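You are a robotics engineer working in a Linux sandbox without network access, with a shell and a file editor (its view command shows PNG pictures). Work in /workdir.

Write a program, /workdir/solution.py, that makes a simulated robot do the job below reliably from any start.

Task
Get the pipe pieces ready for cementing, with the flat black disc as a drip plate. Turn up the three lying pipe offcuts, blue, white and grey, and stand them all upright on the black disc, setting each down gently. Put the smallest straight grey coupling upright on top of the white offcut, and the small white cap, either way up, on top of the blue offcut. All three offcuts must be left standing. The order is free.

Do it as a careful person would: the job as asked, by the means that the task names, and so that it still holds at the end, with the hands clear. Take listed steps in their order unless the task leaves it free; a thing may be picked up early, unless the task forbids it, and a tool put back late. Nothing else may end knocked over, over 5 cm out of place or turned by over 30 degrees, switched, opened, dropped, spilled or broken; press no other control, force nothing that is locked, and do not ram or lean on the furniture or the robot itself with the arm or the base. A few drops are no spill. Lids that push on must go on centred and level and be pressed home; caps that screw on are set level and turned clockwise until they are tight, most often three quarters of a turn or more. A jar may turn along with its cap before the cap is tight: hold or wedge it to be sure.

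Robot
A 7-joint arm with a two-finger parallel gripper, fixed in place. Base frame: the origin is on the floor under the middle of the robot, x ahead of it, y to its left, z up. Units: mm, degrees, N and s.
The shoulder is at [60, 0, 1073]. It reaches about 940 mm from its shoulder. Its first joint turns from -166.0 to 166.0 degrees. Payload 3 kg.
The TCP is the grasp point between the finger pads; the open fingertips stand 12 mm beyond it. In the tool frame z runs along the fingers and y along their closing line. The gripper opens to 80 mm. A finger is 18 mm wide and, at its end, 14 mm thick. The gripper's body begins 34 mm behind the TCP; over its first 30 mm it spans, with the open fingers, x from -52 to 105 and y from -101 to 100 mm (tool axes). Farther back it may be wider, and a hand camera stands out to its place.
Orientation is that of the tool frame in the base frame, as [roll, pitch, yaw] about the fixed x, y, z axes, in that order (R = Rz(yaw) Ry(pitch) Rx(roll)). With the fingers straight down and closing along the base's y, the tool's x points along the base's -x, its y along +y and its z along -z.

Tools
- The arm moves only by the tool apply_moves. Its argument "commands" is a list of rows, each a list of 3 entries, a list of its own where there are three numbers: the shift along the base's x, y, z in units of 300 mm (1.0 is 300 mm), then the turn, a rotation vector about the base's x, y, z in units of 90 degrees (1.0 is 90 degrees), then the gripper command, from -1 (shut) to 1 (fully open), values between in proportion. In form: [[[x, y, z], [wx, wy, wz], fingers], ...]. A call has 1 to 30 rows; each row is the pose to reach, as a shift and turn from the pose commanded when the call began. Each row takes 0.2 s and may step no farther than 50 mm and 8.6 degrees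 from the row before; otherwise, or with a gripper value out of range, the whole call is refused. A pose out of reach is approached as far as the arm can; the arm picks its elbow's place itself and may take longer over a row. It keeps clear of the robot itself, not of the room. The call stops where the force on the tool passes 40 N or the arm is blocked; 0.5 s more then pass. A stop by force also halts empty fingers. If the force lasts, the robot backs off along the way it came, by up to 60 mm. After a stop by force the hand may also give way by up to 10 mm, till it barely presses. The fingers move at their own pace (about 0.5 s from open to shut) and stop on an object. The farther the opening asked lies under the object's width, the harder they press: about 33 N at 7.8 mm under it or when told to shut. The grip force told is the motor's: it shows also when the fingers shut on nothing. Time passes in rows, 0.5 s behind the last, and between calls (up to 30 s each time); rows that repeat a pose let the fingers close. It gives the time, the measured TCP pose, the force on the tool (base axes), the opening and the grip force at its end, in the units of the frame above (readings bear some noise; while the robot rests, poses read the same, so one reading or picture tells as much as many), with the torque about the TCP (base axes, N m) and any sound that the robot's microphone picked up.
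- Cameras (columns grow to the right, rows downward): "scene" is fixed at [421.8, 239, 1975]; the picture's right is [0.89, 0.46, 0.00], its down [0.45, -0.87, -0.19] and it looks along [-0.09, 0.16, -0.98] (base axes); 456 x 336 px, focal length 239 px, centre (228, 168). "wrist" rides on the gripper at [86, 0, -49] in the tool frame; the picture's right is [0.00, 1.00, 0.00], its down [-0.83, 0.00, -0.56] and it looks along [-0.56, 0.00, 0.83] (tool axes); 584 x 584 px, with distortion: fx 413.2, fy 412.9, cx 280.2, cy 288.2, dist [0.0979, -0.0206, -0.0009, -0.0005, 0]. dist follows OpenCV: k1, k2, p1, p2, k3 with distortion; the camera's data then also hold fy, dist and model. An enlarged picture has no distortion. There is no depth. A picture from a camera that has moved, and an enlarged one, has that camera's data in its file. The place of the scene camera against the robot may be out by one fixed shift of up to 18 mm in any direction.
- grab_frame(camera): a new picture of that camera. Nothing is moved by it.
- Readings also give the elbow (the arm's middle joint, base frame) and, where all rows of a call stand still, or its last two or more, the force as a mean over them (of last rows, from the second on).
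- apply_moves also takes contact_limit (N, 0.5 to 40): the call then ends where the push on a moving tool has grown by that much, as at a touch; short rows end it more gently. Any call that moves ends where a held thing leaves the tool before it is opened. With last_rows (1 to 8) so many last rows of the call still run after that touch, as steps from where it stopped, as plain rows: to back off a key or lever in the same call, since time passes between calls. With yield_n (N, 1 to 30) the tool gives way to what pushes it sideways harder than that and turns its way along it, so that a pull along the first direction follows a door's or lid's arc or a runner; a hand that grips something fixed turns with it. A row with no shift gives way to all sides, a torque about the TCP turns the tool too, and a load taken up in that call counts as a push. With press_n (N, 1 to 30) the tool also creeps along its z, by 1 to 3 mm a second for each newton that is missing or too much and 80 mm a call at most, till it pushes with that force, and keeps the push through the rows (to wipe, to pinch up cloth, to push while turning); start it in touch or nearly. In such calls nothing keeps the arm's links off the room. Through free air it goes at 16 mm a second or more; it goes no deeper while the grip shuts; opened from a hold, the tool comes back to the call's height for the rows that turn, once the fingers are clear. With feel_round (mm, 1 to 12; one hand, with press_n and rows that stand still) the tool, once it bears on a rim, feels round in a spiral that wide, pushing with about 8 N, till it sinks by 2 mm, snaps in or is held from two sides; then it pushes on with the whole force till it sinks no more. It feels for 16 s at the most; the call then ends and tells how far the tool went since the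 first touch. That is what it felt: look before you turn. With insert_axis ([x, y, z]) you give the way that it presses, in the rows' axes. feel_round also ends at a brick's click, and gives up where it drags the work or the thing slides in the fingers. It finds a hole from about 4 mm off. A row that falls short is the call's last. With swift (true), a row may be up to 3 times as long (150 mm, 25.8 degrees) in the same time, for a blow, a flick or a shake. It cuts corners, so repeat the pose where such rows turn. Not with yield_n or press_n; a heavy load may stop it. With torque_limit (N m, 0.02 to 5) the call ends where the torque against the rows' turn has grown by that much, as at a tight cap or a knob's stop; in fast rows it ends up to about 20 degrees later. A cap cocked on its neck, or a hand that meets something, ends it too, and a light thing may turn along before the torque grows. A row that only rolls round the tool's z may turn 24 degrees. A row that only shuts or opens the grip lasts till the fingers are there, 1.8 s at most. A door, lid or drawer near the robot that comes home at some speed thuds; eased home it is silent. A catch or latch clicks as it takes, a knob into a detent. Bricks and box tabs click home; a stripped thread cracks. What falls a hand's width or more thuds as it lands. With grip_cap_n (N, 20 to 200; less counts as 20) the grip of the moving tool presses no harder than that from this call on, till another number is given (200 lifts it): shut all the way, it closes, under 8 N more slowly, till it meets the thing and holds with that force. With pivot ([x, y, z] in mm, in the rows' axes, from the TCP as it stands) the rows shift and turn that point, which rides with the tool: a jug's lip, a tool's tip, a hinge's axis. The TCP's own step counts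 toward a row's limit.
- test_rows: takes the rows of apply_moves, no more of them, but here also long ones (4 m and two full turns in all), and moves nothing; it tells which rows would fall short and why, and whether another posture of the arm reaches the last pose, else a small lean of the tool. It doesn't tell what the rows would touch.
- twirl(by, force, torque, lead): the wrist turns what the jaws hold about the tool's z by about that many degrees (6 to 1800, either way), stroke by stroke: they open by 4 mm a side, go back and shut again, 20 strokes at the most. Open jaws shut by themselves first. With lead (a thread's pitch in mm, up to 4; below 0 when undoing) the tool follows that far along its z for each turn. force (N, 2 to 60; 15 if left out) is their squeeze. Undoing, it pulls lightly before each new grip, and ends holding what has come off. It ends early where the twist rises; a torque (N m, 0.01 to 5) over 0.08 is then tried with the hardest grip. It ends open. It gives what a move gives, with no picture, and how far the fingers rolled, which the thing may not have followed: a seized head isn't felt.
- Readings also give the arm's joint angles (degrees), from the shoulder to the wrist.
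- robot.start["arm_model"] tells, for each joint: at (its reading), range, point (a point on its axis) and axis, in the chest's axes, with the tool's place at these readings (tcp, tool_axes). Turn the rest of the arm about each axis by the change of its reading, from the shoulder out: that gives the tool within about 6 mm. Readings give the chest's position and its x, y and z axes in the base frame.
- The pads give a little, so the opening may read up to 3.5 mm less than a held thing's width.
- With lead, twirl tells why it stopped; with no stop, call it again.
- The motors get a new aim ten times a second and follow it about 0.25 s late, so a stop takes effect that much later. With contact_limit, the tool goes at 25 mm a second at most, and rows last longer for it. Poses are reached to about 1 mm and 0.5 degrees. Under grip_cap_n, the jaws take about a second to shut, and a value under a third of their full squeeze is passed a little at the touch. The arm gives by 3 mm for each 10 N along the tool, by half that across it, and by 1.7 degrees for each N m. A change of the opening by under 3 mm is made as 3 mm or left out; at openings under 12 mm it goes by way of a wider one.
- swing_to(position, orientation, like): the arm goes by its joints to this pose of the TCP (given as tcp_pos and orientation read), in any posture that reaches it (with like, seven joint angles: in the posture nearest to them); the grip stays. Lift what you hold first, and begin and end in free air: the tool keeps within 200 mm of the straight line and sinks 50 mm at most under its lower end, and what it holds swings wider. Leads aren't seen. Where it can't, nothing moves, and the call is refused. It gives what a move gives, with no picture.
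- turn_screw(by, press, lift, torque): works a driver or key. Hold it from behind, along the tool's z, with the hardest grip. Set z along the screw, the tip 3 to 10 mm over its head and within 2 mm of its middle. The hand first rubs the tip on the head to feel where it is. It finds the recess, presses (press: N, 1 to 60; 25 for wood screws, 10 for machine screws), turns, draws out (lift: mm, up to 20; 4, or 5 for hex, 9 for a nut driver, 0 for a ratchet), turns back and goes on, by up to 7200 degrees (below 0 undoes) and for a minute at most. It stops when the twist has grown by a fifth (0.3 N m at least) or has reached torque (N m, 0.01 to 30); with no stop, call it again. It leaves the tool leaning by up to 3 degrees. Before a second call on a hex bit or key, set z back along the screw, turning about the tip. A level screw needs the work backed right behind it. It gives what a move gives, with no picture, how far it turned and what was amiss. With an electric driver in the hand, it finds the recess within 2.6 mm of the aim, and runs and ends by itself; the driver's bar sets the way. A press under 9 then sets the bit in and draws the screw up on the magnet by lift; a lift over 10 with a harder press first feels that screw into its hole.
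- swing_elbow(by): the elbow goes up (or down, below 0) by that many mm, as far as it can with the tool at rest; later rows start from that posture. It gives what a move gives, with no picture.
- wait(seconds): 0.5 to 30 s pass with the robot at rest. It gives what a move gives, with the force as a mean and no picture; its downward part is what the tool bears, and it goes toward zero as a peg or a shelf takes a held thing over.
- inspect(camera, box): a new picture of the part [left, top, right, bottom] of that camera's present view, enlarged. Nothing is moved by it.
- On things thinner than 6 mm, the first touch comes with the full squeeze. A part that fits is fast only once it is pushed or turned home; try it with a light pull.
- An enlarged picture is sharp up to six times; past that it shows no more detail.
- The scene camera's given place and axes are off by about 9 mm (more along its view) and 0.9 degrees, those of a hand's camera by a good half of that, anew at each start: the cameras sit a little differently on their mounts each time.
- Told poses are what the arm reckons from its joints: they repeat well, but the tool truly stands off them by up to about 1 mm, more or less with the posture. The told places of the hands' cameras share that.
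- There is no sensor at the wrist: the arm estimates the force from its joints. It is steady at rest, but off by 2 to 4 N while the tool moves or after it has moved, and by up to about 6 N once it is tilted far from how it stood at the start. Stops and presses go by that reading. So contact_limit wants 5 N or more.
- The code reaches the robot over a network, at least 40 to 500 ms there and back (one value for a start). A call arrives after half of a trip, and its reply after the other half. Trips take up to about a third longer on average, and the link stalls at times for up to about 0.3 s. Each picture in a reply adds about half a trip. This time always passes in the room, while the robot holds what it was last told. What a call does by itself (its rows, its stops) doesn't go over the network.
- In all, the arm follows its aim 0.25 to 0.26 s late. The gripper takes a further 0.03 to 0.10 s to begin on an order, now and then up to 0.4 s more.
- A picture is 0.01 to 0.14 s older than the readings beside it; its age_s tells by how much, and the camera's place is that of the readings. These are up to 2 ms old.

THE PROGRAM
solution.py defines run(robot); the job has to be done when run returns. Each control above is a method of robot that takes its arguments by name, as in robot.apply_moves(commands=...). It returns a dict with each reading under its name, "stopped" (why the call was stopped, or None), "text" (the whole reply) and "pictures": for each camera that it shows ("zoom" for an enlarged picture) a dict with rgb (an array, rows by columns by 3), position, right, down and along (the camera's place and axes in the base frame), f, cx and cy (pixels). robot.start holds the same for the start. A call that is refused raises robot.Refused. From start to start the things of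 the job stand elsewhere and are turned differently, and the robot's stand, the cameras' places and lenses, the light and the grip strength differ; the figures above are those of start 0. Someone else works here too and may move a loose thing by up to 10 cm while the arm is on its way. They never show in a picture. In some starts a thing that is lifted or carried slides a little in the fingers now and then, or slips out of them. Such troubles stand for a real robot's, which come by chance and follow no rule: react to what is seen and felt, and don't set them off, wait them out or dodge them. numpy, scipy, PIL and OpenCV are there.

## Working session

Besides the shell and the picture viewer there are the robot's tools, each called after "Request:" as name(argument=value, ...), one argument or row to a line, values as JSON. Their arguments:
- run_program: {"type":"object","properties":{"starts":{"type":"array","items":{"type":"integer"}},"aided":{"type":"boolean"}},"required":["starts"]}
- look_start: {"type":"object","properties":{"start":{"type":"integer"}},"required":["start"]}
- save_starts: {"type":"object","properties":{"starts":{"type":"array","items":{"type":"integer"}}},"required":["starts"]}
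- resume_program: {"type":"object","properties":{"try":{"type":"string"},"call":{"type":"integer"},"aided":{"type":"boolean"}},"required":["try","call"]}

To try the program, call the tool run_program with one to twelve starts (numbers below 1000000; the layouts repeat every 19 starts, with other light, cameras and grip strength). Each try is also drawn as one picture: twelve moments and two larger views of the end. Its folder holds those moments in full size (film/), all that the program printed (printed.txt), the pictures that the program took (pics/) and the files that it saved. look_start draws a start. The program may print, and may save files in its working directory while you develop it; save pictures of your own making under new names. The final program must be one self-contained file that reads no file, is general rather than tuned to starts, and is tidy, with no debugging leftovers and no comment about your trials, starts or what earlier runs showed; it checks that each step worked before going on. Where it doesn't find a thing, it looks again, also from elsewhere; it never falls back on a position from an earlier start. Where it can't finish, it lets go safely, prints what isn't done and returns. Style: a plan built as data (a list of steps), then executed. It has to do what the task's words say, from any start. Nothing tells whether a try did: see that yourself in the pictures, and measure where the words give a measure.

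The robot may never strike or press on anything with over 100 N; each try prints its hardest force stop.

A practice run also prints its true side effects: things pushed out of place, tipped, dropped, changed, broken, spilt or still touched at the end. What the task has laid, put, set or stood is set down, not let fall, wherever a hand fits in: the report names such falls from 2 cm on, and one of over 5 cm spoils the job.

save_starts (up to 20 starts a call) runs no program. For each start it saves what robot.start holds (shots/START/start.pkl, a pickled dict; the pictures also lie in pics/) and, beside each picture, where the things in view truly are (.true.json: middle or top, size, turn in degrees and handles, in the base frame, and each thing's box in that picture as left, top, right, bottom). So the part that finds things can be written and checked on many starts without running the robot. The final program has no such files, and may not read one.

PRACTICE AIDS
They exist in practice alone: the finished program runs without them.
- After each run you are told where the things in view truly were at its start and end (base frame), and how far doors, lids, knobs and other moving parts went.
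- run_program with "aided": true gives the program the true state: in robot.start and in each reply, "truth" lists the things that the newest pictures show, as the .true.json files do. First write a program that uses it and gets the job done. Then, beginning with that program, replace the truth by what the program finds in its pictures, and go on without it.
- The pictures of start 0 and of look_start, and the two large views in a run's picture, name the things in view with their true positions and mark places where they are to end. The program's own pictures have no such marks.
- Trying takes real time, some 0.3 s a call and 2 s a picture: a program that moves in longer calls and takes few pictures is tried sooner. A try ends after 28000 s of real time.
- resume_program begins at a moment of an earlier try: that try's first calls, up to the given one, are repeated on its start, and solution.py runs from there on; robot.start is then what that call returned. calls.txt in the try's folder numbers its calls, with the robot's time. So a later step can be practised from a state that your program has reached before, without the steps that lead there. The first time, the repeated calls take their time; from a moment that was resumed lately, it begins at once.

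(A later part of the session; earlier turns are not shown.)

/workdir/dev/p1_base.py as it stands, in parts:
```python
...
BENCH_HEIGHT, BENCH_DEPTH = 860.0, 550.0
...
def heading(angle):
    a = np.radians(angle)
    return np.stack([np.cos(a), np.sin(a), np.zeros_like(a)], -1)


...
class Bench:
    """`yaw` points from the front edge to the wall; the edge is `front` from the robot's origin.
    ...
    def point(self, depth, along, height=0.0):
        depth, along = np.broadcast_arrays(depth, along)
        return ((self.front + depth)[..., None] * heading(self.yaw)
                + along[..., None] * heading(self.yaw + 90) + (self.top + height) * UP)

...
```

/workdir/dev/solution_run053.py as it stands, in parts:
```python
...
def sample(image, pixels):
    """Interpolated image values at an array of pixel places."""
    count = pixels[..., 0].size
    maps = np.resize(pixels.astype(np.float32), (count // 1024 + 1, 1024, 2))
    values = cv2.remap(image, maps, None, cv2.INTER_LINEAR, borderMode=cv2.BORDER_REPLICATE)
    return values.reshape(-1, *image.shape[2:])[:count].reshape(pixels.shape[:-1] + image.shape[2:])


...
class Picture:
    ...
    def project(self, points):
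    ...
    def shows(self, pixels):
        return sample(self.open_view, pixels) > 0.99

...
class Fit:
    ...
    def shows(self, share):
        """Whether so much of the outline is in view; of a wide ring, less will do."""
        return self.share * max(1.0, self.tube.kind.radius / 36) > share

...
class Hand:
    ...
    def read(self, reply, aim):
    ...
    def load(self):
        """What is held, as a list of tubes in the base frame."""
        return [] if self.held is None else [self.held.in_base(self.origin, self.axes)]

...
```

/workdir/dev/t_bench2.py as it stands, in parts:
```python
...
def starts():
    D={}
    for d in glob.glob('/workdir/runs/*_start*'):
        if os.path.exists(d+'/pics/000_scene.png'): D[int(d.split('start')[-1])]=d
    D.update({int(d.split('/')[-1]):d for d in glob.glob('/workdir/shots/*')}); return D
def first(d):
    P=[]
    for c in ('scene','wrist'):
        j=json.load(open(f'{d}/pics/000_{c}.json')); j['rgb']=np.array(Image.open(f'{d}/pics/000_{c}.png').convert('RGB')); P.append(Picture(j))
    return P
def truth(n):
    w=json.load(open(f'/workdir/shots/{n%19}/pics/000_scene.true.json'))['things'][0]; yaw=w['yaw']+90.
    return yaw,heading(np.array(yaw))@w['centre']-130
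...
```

View /tmp/bench_worst.png

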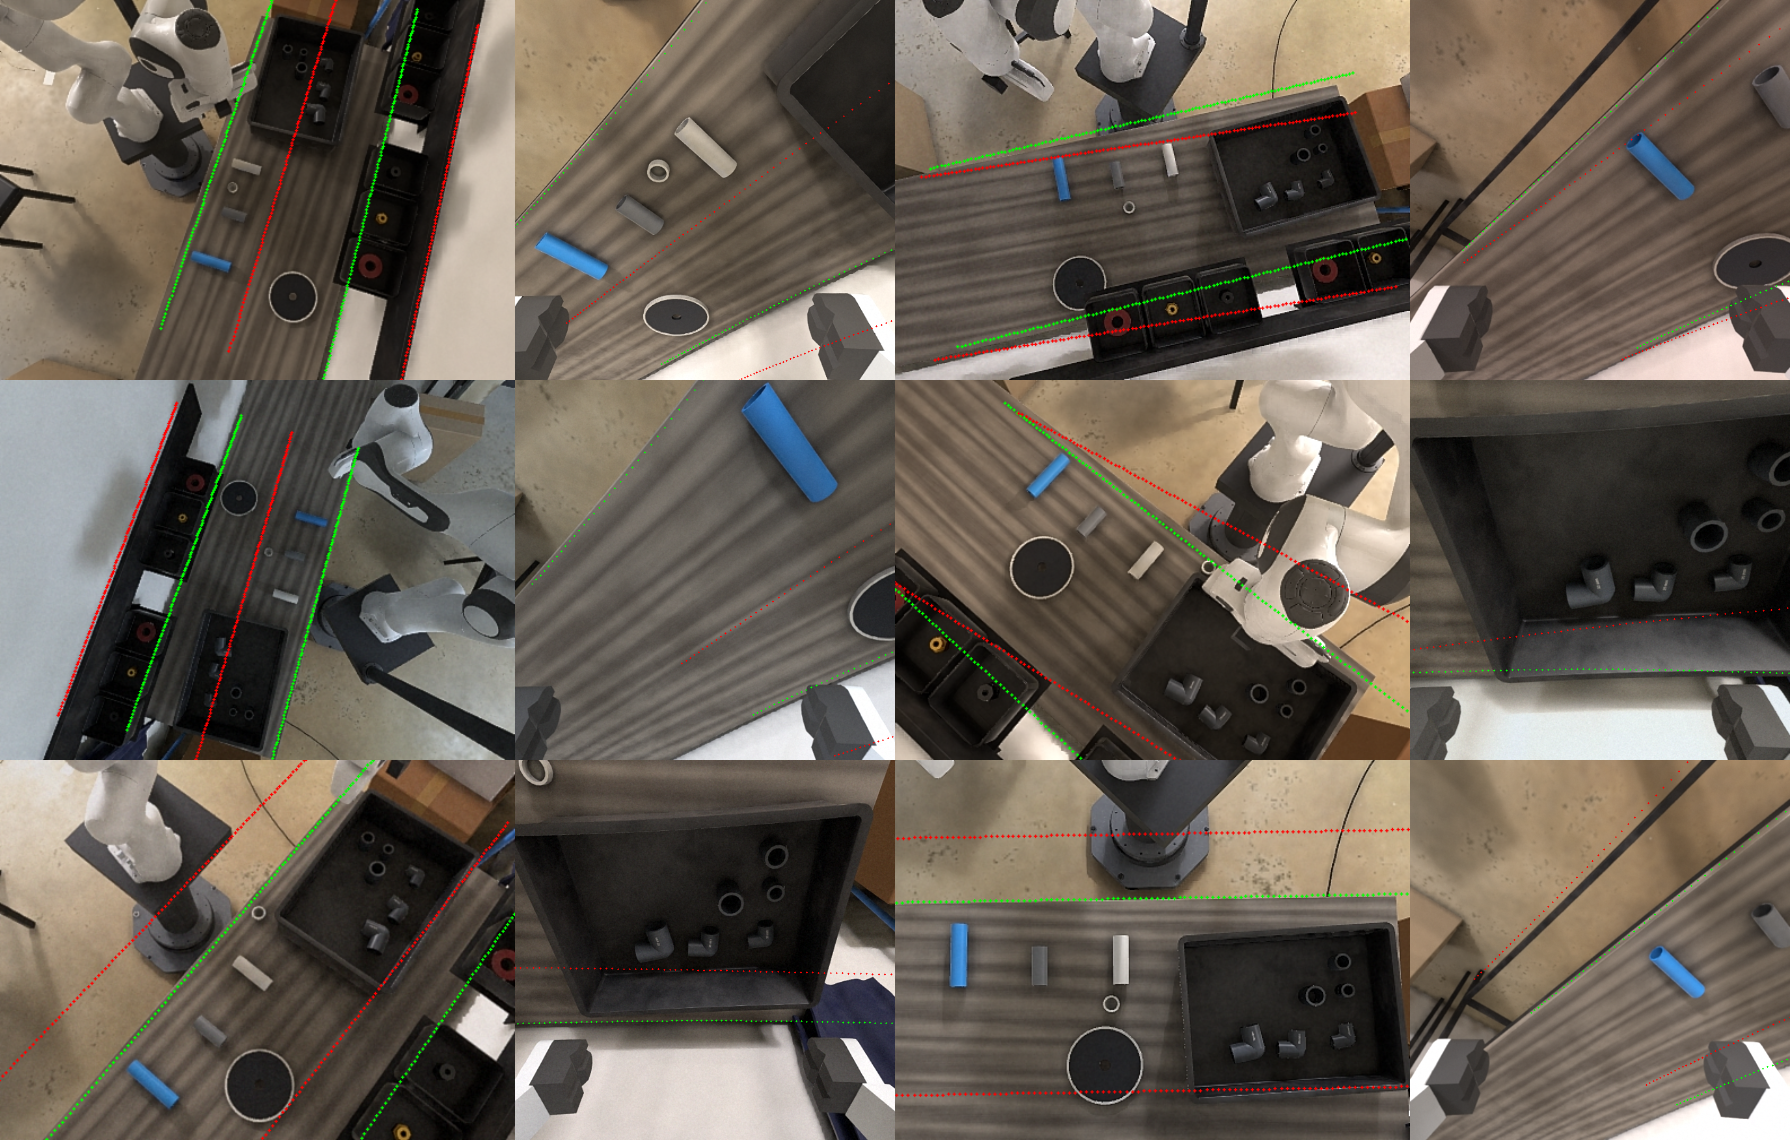

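```bash
cd /workdir; cat dev/p5_hand.py; cat dev/fake.py | head -150
```

```text
# --------------------------------------------------------------------------- moving the hand

class Hand:
    """The robot's hand: where it is, what it holds, and the calls that move it."""

    def __init__(self, robot):
        self.robot = robot
        self.opening = FULL_OPENING
        self.held = None                # in the tool frame
        self.dropped = None             # in the base frame, as it left the fingers
        self.mount = np.zeros(6)
        joints = robot.start["joint angles"]
        self.pose = posed(STILL, joints[0] - joints[6], 0)
        self.read(robot.start, self.pose)

    def read(self, reply, aim):
        self.latest = None
        self.origin = np.array(reply["tcp_pos"], float)
        self.axes = Rotation.from_euler("xyz", reply["orientation"], degrees=True).as_matrix()
        self.width, self.joints = reply["grip_width"], np.array(reply["joint angles"])
        azimuth = nearest_turn(bearing(self.axes[:, 1]) - 90, (self.pose[3] + aim[3]) / 2)
        tilt = np.degrees(np.arctan2(-self.axes[2, 0], -self.axes[2, 2]))
        self.pose = posed(self.origin, azimuth, tilt, np.degrees(np.arcsin(self.axes[2, 1])))

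    @property
    def shape(self):
        return hand_shape(self.opening if self.held is None else self.width, self.held)

    @property
    def load(self):
        """What is held, as a list of tubes in the base frame."""
        return [] if self.held is None else [self.held.in_base(self.origin, self.axes)]

    def rows(self, poses):
        turns = Rotation.from_matrix(tool_axes(poses) @ self.axes.T).as_rotvec(degrees=True)
        for before, turn in zip(turns, turns[1:]):
            if np.linalg.norm(turn - before) > 180:         # past half a turn: keep going the same way
                turn -= 360 * unit(turn)
        fingers = 2 * self.opening / FULL_OPENING - 1
        return [[((pose[:3] - self.origin) / 300).tolist(), (turn / 90).tolist(), fingers]
                for pose, turn in zip(poses, turns)]

    def call(self, control, aim, **arguments):
        """Use a control; tells why it stopped, if it did, and notices a lost load."""
        try:
            reply = control(**arguments)
        except self.robot.Refused as refusal:
            raise Unreachable(f"the robot refused a move ({refusal})") from refusal
        self.read(reply, aim)
        if self.held is not None and self.width < 2 * self.held.kind.radius - 8:
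            (self.dropped,), self.held = self.load, None
            raise Knock(f"the {self.dropped.kind.name} is no longer in the fingers")
        return reply["stopped"]

    def send(self, rows, aim, **limits):
        return self.call(self.robot.apply_moves, aim, commands=rows, **limits)

    def raise_elbow(self):
        """Undo the elbow's sideways drift, as the planned arm has it on top."""
        if abs(self.joints[2]) > 30:
            self.call(self.robot.swing_elbow, self.pose, by=300)

    def change_posture(self, joints):
        """Swing the arm into the posture nearest to these joint angles; the hand ends where it is."""
        angles = Rotation.from_matrix(self.axes).as_euler("xyz", degrees=True)
        stopped = self.call(self.robot.swing_to, self.pose, position=self.origin.tolist(),
                            orientation=angles.tolist(), like=joints.tolist())
        if stopped:
            raise Knock(f"the arm was stopped ({stopped})")

    def can_follow(self, path):
        poses = sampled(path, 400.0, 40.0)[1:]
        return len(poses) > 30 or "would fall short" not in self.robot.test_rows(commands=self.rows(poses))

    def follow(self, path, pace=1.0):
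        """Go along a path, easing in and out of each leg."""
        pace *= 1.0 if self.held is None else 0.7
        stops = sampled([self.pose, *path[1:]], 800 * pace, 100.0)
        for a, b in zip(stops, stops[1:]):
            steps = stretch(a, b, 36 * pace, 6.5 * pace)
            if steps < 0.02 and len(stops) > 2:
                continue
            count = int(steps) + 3
            speed = np.minimum(np.minimum(np.arange(count), np.arange(count)[::-1]) + 1, 3)
            parts = np.cumsum(speed) / speed.sum()
            stopped = self.send(self.rows(a + np.outer(parts, b - a)), b)
            if stopped:
                raise Knock(f"the arm was stopped ({stopped})")
            if stretch(self.pose, b, 6.0, 3.0) > 1:
                raise Trouble("the arm fell short of a pose")
            if steps > 4:
                self.raise_elbow()

    def settle_at(self, pose):
        """A short, slow move, repeated till the pose is met closely."""
        for _ in range(2):
            if stretch(self.pose, pose, 1.0, 0.8) < 1:
                break
            self.follow([self.pose, pose], 0.5)
        if stretch(self.pose, pose, 2.5, 2.0) > 1:
            raise Trouble("the arm fell short of a pose")

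    def feel_toward(self, pose, limit, step):
        """Go straight to the pose, but stop at a touch; tells whether there was one."""
        count = min(int(stretch(self.pose, pose, step, 1.0)) + 1, 30)
        poses = np.linspace(self.pose, pose, count + 1)[1:]
        return bool(self.send(self.rows(poses), pose, contact_limit=limit))

    def set_fingers(self, opening):
        if opening != self.opening:
            self.opening = opening
            self.send([[[0, 0, 0], [0, 0, 0], 2 * opening / FULL_OPENING - 1]] * 2, self.pose)

    def picture(self):
        """What the hand camera shows; one picture serves until the next move."""
        if self.latest is None:
            self.call(self.robot.wait, self.pose, seconds=0.5)
            data = self.robot.grab_frame(camera="wrist")["pictures"]["wrist"]
            self.latest = Picture(data, (self.origin, self.axes, self.width))
        self.latest.correct(self.mount)
        return self.latest


"""Offline stand-in: tracked kinematics, ideal vision, my own random moves and drops. python dev/fake.py first count [-v]"""
import pickle,glob,time,sys,json,io,contextlib,os,traceback
os.environ['OMP_NUM_THREADS']='1'; os.environ['OPENBLAS_NUM_THREADS']='1'
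SRC=os.environ.get('SRC','/workdir/dev')
for f in sorted(glob.glob(SRC+'/p[1-7]_*.py')): exec(open(f).read())
cv2.setNumThreads(1)
NAMES={(32,100):WHITE,(32,80):GREY,(32,130):BLUE,(34,16):CAP,(28,39):COUPLING,(33,46):MIDDLE_COUPLING,(40,56):LARGE_COUPLING,(150,6):DISC}
V='-v' in sys.argv
_L=pickle.load(open('/workdir/runs/033_start395/log.pkl','rb'))[12]['room']
def true_room(n):
    T={}
    for t in json.load(open(f'/workdir/shots/{n}/pics/000_scene.true.json'))['things']:
        k='size' in t and NAMES.get((int(t['size'][0]),int(t['size'][2])))
        if k: T[k]=t
    yaw=T[WHITE]['yaw']+90; w=np.r_[T[WHITE]['centre'][:2],860.]
    room=Room(Bench(yaw,w@heading(yaw)-124)); room.tray=Tray(w+110*heading(yaw)+330*heading(yaw+90),yaw+3)
    def loc(u,v,z): return room.tray.centre+u*heading(yaw+3)+v*heading(yaw+93)+z*UP
    room.tubes={MIDDLE_COUPLING:standing(MIDDLE_COUPLING,loc(-91,125,4)),LARGE_COUPLING:standing(LARGE_COUPLING,loc(-26,60,4)),COUPLING:replace(standing(COUPLING,loc(-32,133,4)),way=1)}
    for k in (WHITE,GREY,BLUE): room.tubes[k]=Tube(k,np.array(T[k]['centre']),heading(yaw+90 if False else T[k]['yaw']+90))
    for k in (CAP,DISC): room.tubes[k]=standing(k,np.r_[T[k]['centre'][:2],860.])
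    for k,(u,v) in zip(ELBOW_ARMS,((55,-85),(70,15),(-40,-60))):
        room.elbows+=[Tube(k,loc(u,v,4+k.radius)+(k.length/2-k.radius)*heading(yaw+a),heading(yaw+a)) for a in (0,90)]
    return room
class Refused(Exception): pass
class Fake:
    Refused=Refused
    def __init__(s,seed):
        s.rng=np.random.default_rng(seed); n=seed%19
        m=[k for k in list(range(19))+list(range(100,140)) if k%19==n]; m=m[s.rng.integers(len(m))]
        s.start=pickle.load(open(f'/workdir/shots/{m}/start.pkl','rb')); s.room=true_room(n); s.arm=Arm(s.start)
        s.q=np.array(s.start['joint angles'],float); s.width=80.; s.held=None; s.calls=0; s.ev=[]; s.tests=0; s.minj6=99; s.hits=set()
        s.movee=s.rng.choice([COUPLING,COUPLING,CAP,BLUE,WHITE,GREY,DISC]) if s.rng.random()<0.7 else None
        s.slip=0.02*(s.rng.random()<0.5); s.label=s.rng.uniform(0,360); s.swings=0
    def fk(s,q=None):
        t,R,p,a=s.arm.forward((s.q if q is None else q)[None]); return t[0],R[0],p[0],a[0]
    def step(s,q,pos,R,pull=None):
        tcp,tool,points,axes=s.fk(q); e=np.r_[(pos-tcp)/600,Rotation.from_matrix(R@tool.T).as_rotvec()]
        J=np.c_[np.cross(axes,tcp-points)/600,axes].T; free=np.ones(7); lo,hi=s.arm.range.T
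        for _ in range(2):
            Jf=J*free; P=Jf.T@np.linalg.inv(Jf@Jf.T+2e-4*np.eye(6)); dq=P@e
            if pull is not None: dq=dq+pull-P@(J@pull)
            n=q+np.degrees(dq); out=(n<lo)|(n>hi)
            if not out.any(): break
            free[out]=0
        d=np.degrees(dq); return np.clip(q+d/max(1,np.abs(d).max()/15),lo,hi),np.abs(e).max()
    def reach(s,q,pos,R):
        for i in range(14):
            q,e=s.step(q,pos,R)
            if e<0.008 and i: return q,True
        return q,False
    def reply(s,stopped=None):
        t,R,_,_=s.fk(); s.calls+=1
        if V: print('    ',t.round(),s.job.hand.pose[3:].round() if hasattr(s,'job') else '',s.q.round().astype(int),round(s.width),stopped or '')
        return {'tcp_pos':t,'orientation':Rotation.from_matrix(R).as_euler('xyz',degrees=True),'grip_width':s.width,'joint angles':s.q.copy(),'stopped':stopped}
    def poses(s,commands):
        t,R,_,_=s.fk(); return [(t+300*np.array(r[0]),Rotation.from_rotvec(90*np.array(r[1]),degrees=True).as_matrix()@R) for r in commands]
    def test_rows(s,commands):
        s.tests+=1; q=s.q.copy(); p0,R0=s.fk()[:2]
        for p,R in s.poses(commands):
            w=Rotation.from_matrix(R@R0.T).as_rotvec(); n=int(max(np.linalg.norm(p-p0)/50,np.linalg.norm(w)/.15))+1
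            for a in np.arange(1,n+1)/n:
                q,ok=s.reach(q,p0+a*(p-p0),Rotation.from_rotvec(a*w).as_matrix()@R0)
                if not ok: return {'would fall short':1}
            p0,R0=p,R
        return {}
    def lowest(s,tube): return tube.skin()[:,2].min()+(1-FLAT)*tube.kind.radius*(not tube.upright)
    def support(s,tube):
        z=float(s.room.ground(tube.centre))
        return max([z]+[o.top[2] for k,o in s.room.tubes.items() if k!=DISC and o.upright and apart(o.top,tube.foot)<8])
    def apply_moves(s,commands,contact_limit=None):
        opening=(commands[-1][2]+1)*40
        for p,R in s.poses(commands):
            s.q,ok=s.reach(s.q,p,R); s.minj6=min(s.minj6,s.q[5])
            t,R,pts,ax=s.fk()
            if not ok: break
            links=np.array([pts[5],pts[5]+60*ax[5],pts[5]-60*ax[5],pts[5]-110*ax[4],pts[5]-220*ax[4],pts[3]])
            if s.room.distances(links).min()<50: s.hits.add('link')
            if not contact_limit:
                sh=hand_shape(s.width); d=s.room.distances(t+sh[:,:3]@R.T)
                if d.min()<-2: s.hits.add('hand')
            if contact_limit and s.held:
                h=s.held.in_base(t,R)
                if s.lowest(h)<s.support(h): return s.reply('touch')
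            if contact_limit and not s.held and opening==80 and getattr(s,'raking',None):
                if (t+FINGER[:,:3]@R.T)[:,2].min()<0: pass
            if s.held and not contact_limit and s.slip and s.rng.random()<s.slip/4: s.drop(); return s.reply('lost')
            if s.movee in s.room.tubes and not s.held and np.linalg.norm(s.room.tubes[s.movee].centre-t)<130 and s.calls>20 and not contact_limit and hasattr(s,'surveyed'): s.move()
        t,R,_,_=s.fk()
        if opening<1 and not s.held:
            s.width=0.
            for k,tube in s.room.tubes.items():
                if k!=DISC and tube.distance(t)<3:
                    s.held=tube.in_tool(t,R); s.width=2*k.radius; del s.room.tubes[k]; break
        elif opening>=1:
            s.width=opening
            if s.held:
                h=s.held.in_base(t,R); s.held=None; z=s.support(h)
                if s.lowest(h)-z>20: s.hits.add('fall')
                s.room.tubes[h.kind]=replace(standing(h.kind,np.r_[h.centre[:2],z]),way=int(h.way*np.sign(h.axis[2]))) if h.upright else replace(h,centre=np.r_[h.centre[:2],z+FLAT*h.kind.radius],axis=heading(bearing(h.axis)))
        return s.reply()
    def free(s,t,drop=False):
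        r=s.room; sk=t.skin(3.); sk=sk[sk[:,2]>=t.centre[2]]
        if r.bench.depth(t.centre)<t.kind.radius+15 or r.bench.depth(t.centre)>520 or r.tray.distance(sk).min()<0: return False
        return all((o.kind==DISC or (o.distance(sk).min()>0 and t.distance(o.skin()).min()>0)) and not (DISC in (o.kind,t.kind) and (70-max(t.kind.length/2,t.kind.radius) if drop else 0)<apart(o.centre,t.centre)<85+max(t.kind.length,o.kind.length,34)/2) for o in list(r.tubes.values())+r.elbows if o.kind!=t.kind)
    def move(s):
        k,s.movee=s.movee,None; t=s.room.tubes[k]
        if any(s.room.stands_on(a,k) or s.room.stands_on(k,a) for a in s.room.tubes): return
        tcp,R,_,_=s.fk(); hand=tcp+hand_shape(s.width)[:,:3]@R.T
        for _ in range(30):
            n=replace(t,centre=t.centre+s.rng.uniform(40,100)*heading(s.rng.uniform(0,360)))
            if s.free(n) and s.room.tray.holds(n.centre)==s.room.tray.holds(t.centre) and n.distance(hand).min()>5:
                s.room.tubes[k]=n; s.ev.append('moved '+k.name); V and print('MOVED',k.name,n.centre.round()); return
    def drop(s):
        t,R,_,_=s.fk(); h=s.held.in_base(t,R); k=h.kind; low=h.upright and h.foot[2]<900
        for i in range(300):
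            c=h.centre+s.rng.normal(size=3)*((4 if low else 25)+i); c[2]=s.room.ground(c)
            n=replace(standing(k,c),way=int(h.way*(1 if low else s.rng.choice((1,-1))))) if k==CAP or (k==COUPLING and (low or s.rng.random()<.4)) else Tube(k,c+FLAT*k.radius*UP,heading(s.rng.uniform(0,360)),abs(h.way))
            if s.free(n,True) and n.distance(t+hand_shape(0.)[:,:3]@R.T).min()>0: break
        s.room.tubes[k]=n; s.held=None; s.width=0.; s.slip*=.5; s.ev.append('slip '+k.name); V and print('SLIP',k.name,n.centre.round(),n.axis.round(1))
    def swing_elbow(s,by):
        p,R,_,_=s.fk()
        for _ in range(40):
            tcp,_,pts,ax=s.fk(); J=np.c_[np.cross(ax,tcp-pts)/600,ax].T; n=np.linalg.svd(J)[2][-1]
            g=np.cross(ax[:3],pts[3]-pts[:3])[:,2]@n[:3]
            if abs(g)<45: break
            q,ok=s.reach(np.clip(s.q+2*np.sign(g)*n,*s.arm.range.T),p,R)
            if not ok: break
            s.q=q
        return s.reply()
    def swing_to(s,position,orientation,like):
        if s.held: raise Refused('load')
        q,ok=s.reach(np.array(like),np.array(position),Rotation.from_euler('xyz',orientation,degrees=True).as_matrix())
        if not ok: raise Refused('no posture')
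        s.q=q; s.swings+=1; V and print("SWING"); return s.reply()
    def wait(s,seconds): return s.reply()
    def grab_frame(s,camera):
        t,R,_,_=s.fk(); d=dict(s.start['pictures']['wrist']); d.update(right=R[:,1],along=R@CAMERA_LOOK,down=np.cross(R@CAMERA_LOOK,R[:,1])); s.ev_pics=getattr(s,'ev_pics',0)+1
        return {'pictures':{'wrist':d}}
def share(picture,t,view):
    p,w=outline(t.kind,t.centre[None],t.axis[None],picture.origin); _,wt,seen=(np.ones(1),np.sqrt(np.linalg.norm(picture.project(p+.1*w)-picture.project(p),axis=-1)),sample(view,picture.project(p)))
    return float((wt*seen).sum()/(wt.sum()+1e-9))
def seen_as(t,guess=None):
    if t.upright: return replace(t,axis=UP,way=guess.way if guess is not None else 0)
    f=1 if guess is None or guess.axis@t.axis>0 else -1
    return replace(t,axis=f*t.axis,way=guess.way if guess is not None else 0)
def refit(picture,tube,reach,view):
    t=F.room.tubes.get(tube.kind)
    if t is not None and np.abs(t.centre-tube.centre).max()<reach+3 and abs(t.axis@tube.axis)>.97: return Fit(seen_as(t,tube),.8,.8,share(picture,t,view))
    return Fit(tube,.1,.1,share(picture,tube,view))
def candidates(pictures,kinds,room,hiding=()):
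```

```bash
cd /workdir; cat > /tmp/ev2.py <<'E'
__name__='x'; exec(open('/workdir/dev/t_bench2.py').read())
O={**pickle.load(open('/tmp/votes0.pkl','rb')),**pickle.load(open('/tmp/votes1.pkl','rb'))}; print(len(O))
yaws,fronts=np.arange(-120,120,1.5),np.arange(200,620,8.0)
R={'no scene back':lambda V:V[0,0]+V[1,0]+V[1,1],'no scene back, half wrist back':lambda V:V[0,0]+V[1,0]+.5*V[1,1],'front':lambda V:V[:,0].sum(0),
'quarter backs':lambda V:V[0,0]+V[1,0]+.25*V[1,1]+.25*V[0,1],'third backs':lambda V:V[0,0]+V[1,0]+.33*V[1,1]+.33*V[0,1],'scene front':lambda V:V[0,0]}
for name,r in R.items():
    M=[];E=[]
    for n,V in O.items():
        y,f=truth(n); near=(np.abs(yaws-y)<8)[:,None]&(np.abs(fronts-f)<55); far=~((np.abs(yaws-y)<12)[:,None]&(np.abs(fronts-f)<75)); s=r(V)
        i,j=np.unravel_index(s.argmax(),s.shape); a,b=np.unravel_index(np.where(far,s,-1).argmax(),s.shape); M.append((round(float(s[near].max()/s[far].max()),2),n,int(yaws[a]-y),int(fronts[b]-f))); E.append((abs(yaws[i]-y),abs(fronts[j]-f)))
    M.sort(); print(name,M[:7],'median',M[len(M)//2][0],'err',np.sort(E,0)[-3:].T.round(1).tolist())
E
python /tmp/ev2.py
```

```text
197
no scene back [(1.05, 411, 4, 108), (1.26, 202, 0, -100), (1.27, 525, 3, -116), (1.34, 130, 10, -81), (1.37, 136, 1, -75), (1.37, 2059, 12, -22), (1.44, 2048, 28, -214)] median 2.42 err [[3.0, 3.0, 3.0], [30.4, 38.4, 43.8]]
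no scene back, half wrist back [(1.23, 202, 0, -100), (1.24, 130, 10, -81), (1.25, 136, 1, -75), (1.36, 2006, -82, -58), (1.39, 2051, 42, -17), (1.44, 519, 39, -75), (1.45, 411, 4, 108)] median 2.39 err [[3.0, 3.0, 3.0], [38.4, 43.8, 51.8]]
front [(1.06, 519, 39, -75), (1.09, 2006, -82, -58), (1.2, 202, 0, -100), (1.26, 130, -73, 110), (1.27, 2051, 42, -17), (1.28, 136, 1, -75), (1.29, 2023, -79, 140)] median 2.23 err [[3.0, 3.0, 3.0], [43.8, 51.8, 57.6]]
quarter backs [(1.09, 2006, -82, -58), (1.16, 519, 39, -75), (1.29, 2051, 42, -17), (1.33, 202, 0, -100), (1.35, 136, 1, -75), (1.4, 130, 12, -97), (1.4, 2023, -79, 140)] median 2.3 err [[3.0, 3.0, 3.0], [38.4, 43.8, 51.8]]
third backs [(1.14, 2006, -82, -58), (1.2, 519, 39, -75), (1.3, 2051, 42, -17), (1.38, 130, 12, -97), (1.39, 202, 0, -100), (1.4, 518, 0, -139), (1.42, 136, 1, -75)] median 2.25 err [[3.0, 3.0, 3.0], [43.8, 44.2, 51.8]]
scene front [(0.89, 202, 0, -100), (0.94, 136, 1, -75), (1.19, 5, 0, -83), (1.25, 519, 39, -75), (1.27, 130, 10, -81), (1.27, 2024, 13, -65), (1.3, 2009, -109, -50)] median 2.36 err [[1.5, 1.5, 3.0], [57.6, 59.8, 100.0]]
```

```bash
cd /workdir; cat > /tmp/votes_b.py <<'E'
import sys; part=int(sys.argv[1])
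__name__='x'; exec(open('/workdir/dev/t_bench2.py').read())
OUT={}
yaws,fronts=np.arange(-120,120,1.5),np.arange(200,620,8.0)
for n,d in starts().items():
    if n%2!=part: continue
    V=np.zeros((3,2,2,len(yaws),len(fronts)),np.float32)
    for (a,p),(b,(depth,tone,step)),(i,yaw) in itertools.product(enumerate(first(d)),enumerate(((0.0,1,-0.54),(BENCH_DEPTH,0,0.7))),enumerate(yaws)):
        line=Bench(yaw,depth).point(fronts[:,None],np.arange(-700,700,12.0))
        C=[]
        for r in (18,54):
            before,behind=(p.project(line+way*heading(yaw)) for way in (-r,r))
            C.append(np.clip((sample(p.tones,behind)-sample(p.tones,before))[...,tone]/step,0,1))
            if r==18: sh=p.shows(before)*p.shows(behind)
        V[0,a,b,i]=(C[0]*C[1]*sh).sum(1)
        V[1,a,b,i]=(np.minimum(C[0],C[1])**2*sh).sum(1)
        m=cv2.blur(C[0]*sh,(5,1)); V[2,a,b,i]=(m**2).sum(1)
    OUT[n]=V
pickle.dump(OUT,open(f'/tmp/votesb{part}.pkl','wb'))
E
(python /tmp/votes_b.py 0 & python /tmp/votes_b.py 1; wait); cat > /tmp/ev3.py <<'E'
__name__='x'; exec(open('/workdir/dev/t_bench2.py').read())
O={**pickle.load(open('/tmp/votesb0.pkl','rb')),**pickle.load(open('/tmp/votesb1.pkl','rb'))}; print(len(O))
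yaws,fronts=np.arange(-120,120,1.5),np.arange(200,620,8.0)
R={'no scene back':lambda V:V[0,0]+V[1,0]+V[1,1],'half wrist back':lambda V:V[0,0]+V[1,0]+.5*V[1,1],'front':lambda V:V[:,0].sum(0),
'third backs':lambda V:V[0,0]+V[1,0]+.33*V[1,1]+.33*V[0,1]}
for v in range(3):
  for name,r in R.items():
    M=[];E=[]
    for n,V in O.items():
        y,f=truth(n); near=(np.abs(yaws-y)<8)[:,None]&(np.abs(fronts-f)<55); far=~((np.abs(yaws-y)<12)[:,None]&(np.abs(fronts-f)<75)); s=r(V[v])
        i,j=np.unravel_index(s.argmax(),s.shape); a,b=np.unravel_index(np.where(far,s,-1).argmax(),s.shape); M.append((round(float(s[near].max()/s[far].max()),2),n,int(yaws[a]-y),int(fronts[b]-f))); E.append((abs(yaws[i]-y),abs(fronts[j]-f)))
    M.sort(); print(v,name,M[:5],'median',M[len(M)//2][0],'err',np.sort(E,0)[-3:].T.round(1).tolist())
E
python /tmp/ev3.py; sed -n 150,230p dev/fake.py
```

```text
197
0 no scene back [(1.01, 411, 1, 100), (1.05, 525, -13, 28), (1.19, 2048, -9, 82), (1.29, 2020, -7, 76), (1.32, 521, 12, -6)] median 2.29 err [[3.0, 3.0, 7.5], [38.0, 43.8, 44.0]]
0 half wrist back [(1.28, 411, 19, 92), (1.32, 519, 39, -75), (1.34, 130, 10, -81), (1.35, 2048, -12, 26), (1.4, 2032, 27, 158)] median 2.41 err [[3.0, 4.5, 4.5], [35.8, 35.8, 43.8]]
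0 front [(0.9, 519, 39, -75), (1.15, 2051, 42, -17), (1.18, 130, 9, -89), (1.23, 2024, 13, -65), (1.26, 2006, 18, 141)] median 2.37 err [[4.5, 4.5, 39.0], [35.8, 43.8, 75.8]]
0 third backs [(1.07, 519, 39, -75), (1.21, 130, 12, -97), (1.32, 411, 19, 92), (1.33, 2024, 12, -73), (1.35, 2032, 27, 158)] median 2.34 err [[3.0, 4.5, 4.5], [35.8, 46.4, 51.8]]
1 no scene back [(1.06, 411, 1, 100), (1.2, 525, 3, -116), (1.35, 521, 12, -6), (1.36, 2059, 12, -22), (1.4, 2020, -7, 76)] median 2.53 err [[3.0, 3.0, 3.0], [36.2, 43.8, 51.8]]
1 half wrist back [(1.3, 130, 10, -81), (1.33, 519, 39, -75), (1.4, 2032, 27, 150), (1.41, 2048, -100, -70), (1.42, 2051, 42, -17)] median 2.6 err [[3.0, 3.0, 4.5], [35.8, 43.8, 51.8]]
1 front [(0.93, 519, 39, -75), (1.12, 2051, 42, -17), (1.26, 130, 9, -89), (1.28, 2048, -100, -70), (1.29, 2024, 12, -73)] median 2.53 err [[4.5, 4.5, 39.0], [43.8, 51.8, 75.8]]
1 third backs [(1.09, 519, 39, -75), (1.23, 130, 13, -105), (1.27, 2051, 42, -17), (1.35, 2032, 27, 150), (1.38, 2029, 3, -118)] median 2.48 err [[3.0, 4.5, 4.5], [35.8, 36.2, 51.8]]
2 no scene back [(1.11, 411, 4, 108), (1.23, 202, 0, -100), (1.27, 525, 3, -132), (1.34, 136, 1, -75), (1.38, 130, 10, -81)] median 2.64 err [[3.0, 3.0, 3.0], [38.4, 43.8, 51.8]]
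2 half wrist back [(1.19, 202, 0, -100), (1.23, 136, 1, -75), (1.31, 130, 10, -81), (1.47, 2009, -109, -50), (1.48, 2006, -85, -82)] median 2.62 err [[3.0, 3.0, 3.0], [38.4, 43.8, 51.8]]
2 front [(1.07, 519, 39, -75), (1.17, 202, 0, -100), (1.22, 2006, -82, -58), (1.26, 136, 1, -75), (1.34, 130, -73, 110)] median 2.44 err [[3.0, 3.0, 4.5], [43.8, 51.8, 57.6]]
2 third backs [(1.24, 2006, -82, -58), (1.26, 519, 39, -75), (1.36, 202, 0, -100), (1.41, 136, 1, -75), (1.43, 518, 0, -139)] median 2.5 err [[3.0, 3.0, 3.0], [38.4, 43.8, 51.8]]
def candidates(pictures,kinds,room,hiding=()):
    out=[]
    for p in pictures:
        for k in kinds:
            t=F.room.tubes.get(k)
            if t is not None and np.linalg.norm(t.centre-p.origin)<650:
                view=p.view_past(hiding)
                for wall in F.room.tray.walls_between(p.origin,t.centre): p.cover(view,wall)
                out.append(Fit(seen_as(t),.8,.8,share(p,t,view)))
    return [f for f in out if f.good]
has_its_colour=lambda *a:True
find_bench=lambda *a:F.room.bench
find_tray=lambda *a:F.room.tray
find_elbows=lambda *a:list(F.room.elbows)
fit_tube=lambda p,t,*a:Fit(t,.8,.8,1.)
solve_mount=lambda s,h:(np.zeros(6),F.room.tubes[CAP].centre,0.)
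fit_load=lambda p,h:Fit(h,.8,.8,1.)
def print_side(picture,tube,view):
    t=F.room.tubes[COUPLING]; n=t.normals(1)[int(F.label)]
    return int(t.way*np.sign(t.axis@tube.axis)) if unit(picture.origin-t.centre)@n>.45 else 0
Picture.tones=property(lambda s:np.zeros((584,584,2),np.float32))
_rake=Job.rake
def rake(s,kind):
    t=s.room.tubes[kind]; _,stroke,top,_=s.choose_rake(t); F.ev.append('rake'); _rake(s,kind)
    F.room.tubes[kind]=replace(F.room.tubes[kind],centre=F.room.tubes[kind].centre+(stroke-3*unit(stroke))*(.3 if top else 1))
Job.rake=rake
def _tag(name):
    inner=getattr(Job,name)
    def f(s,*a,**k):
        print('>',name,*[getattr(x,'name',None) or x.thing.name for x in a if isinstance(x,(Kind,Step))]); r=inner(s,*a,**k)
        if name=='choose_grip': print('  GRIP',r and (r[0],r[1][0].round()))
        return r
    setattr(Job,name,f)
if V:
    for _n in ('survey','find','choose_grip','read_way_up','rake','pick','set_down','put_aside','recover'): _tag(_n)
_sv=Job.survey
def sv(s): _sv(s); F.surveyed=1
Job.survey=sv
_init=Job.__init__
def keep(s,*a): _init(s,*a); F.job=s
Job.__init__=keep
def one(seed):
    global F
    F=Fake(seed); t0=time.process_time(); out=io.StringIO()
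    with contextlib.redirect_stdout(sys.stdout if V else out): run(F)
    r=F.room; ok=all(r.stands_on(s.thing,s.base) for s in PLAN) and r.tubes[COUPLING].way==1
    tr=Counter(l.replace('Trying again: ','')[:60] for l in out.getvalue().splitlines() if 'no longer' not in l and 'has moved' not in l)
    print(seed,'OK  ' if ok else 'FAIL',f'calls {F.calls} tests {F.tests} swings {F.swings} minj6 {F.minj6:.0f} cpu {time.process_time()-t0:.0f}',sorted(F.hits),F.ev,dict(tr),flush=True)
if __name__=='__main__':
    a,n=int(sys.argv[1]),int(sys.argv[2])
    for seed in range(a,a+n): one(seed)
```

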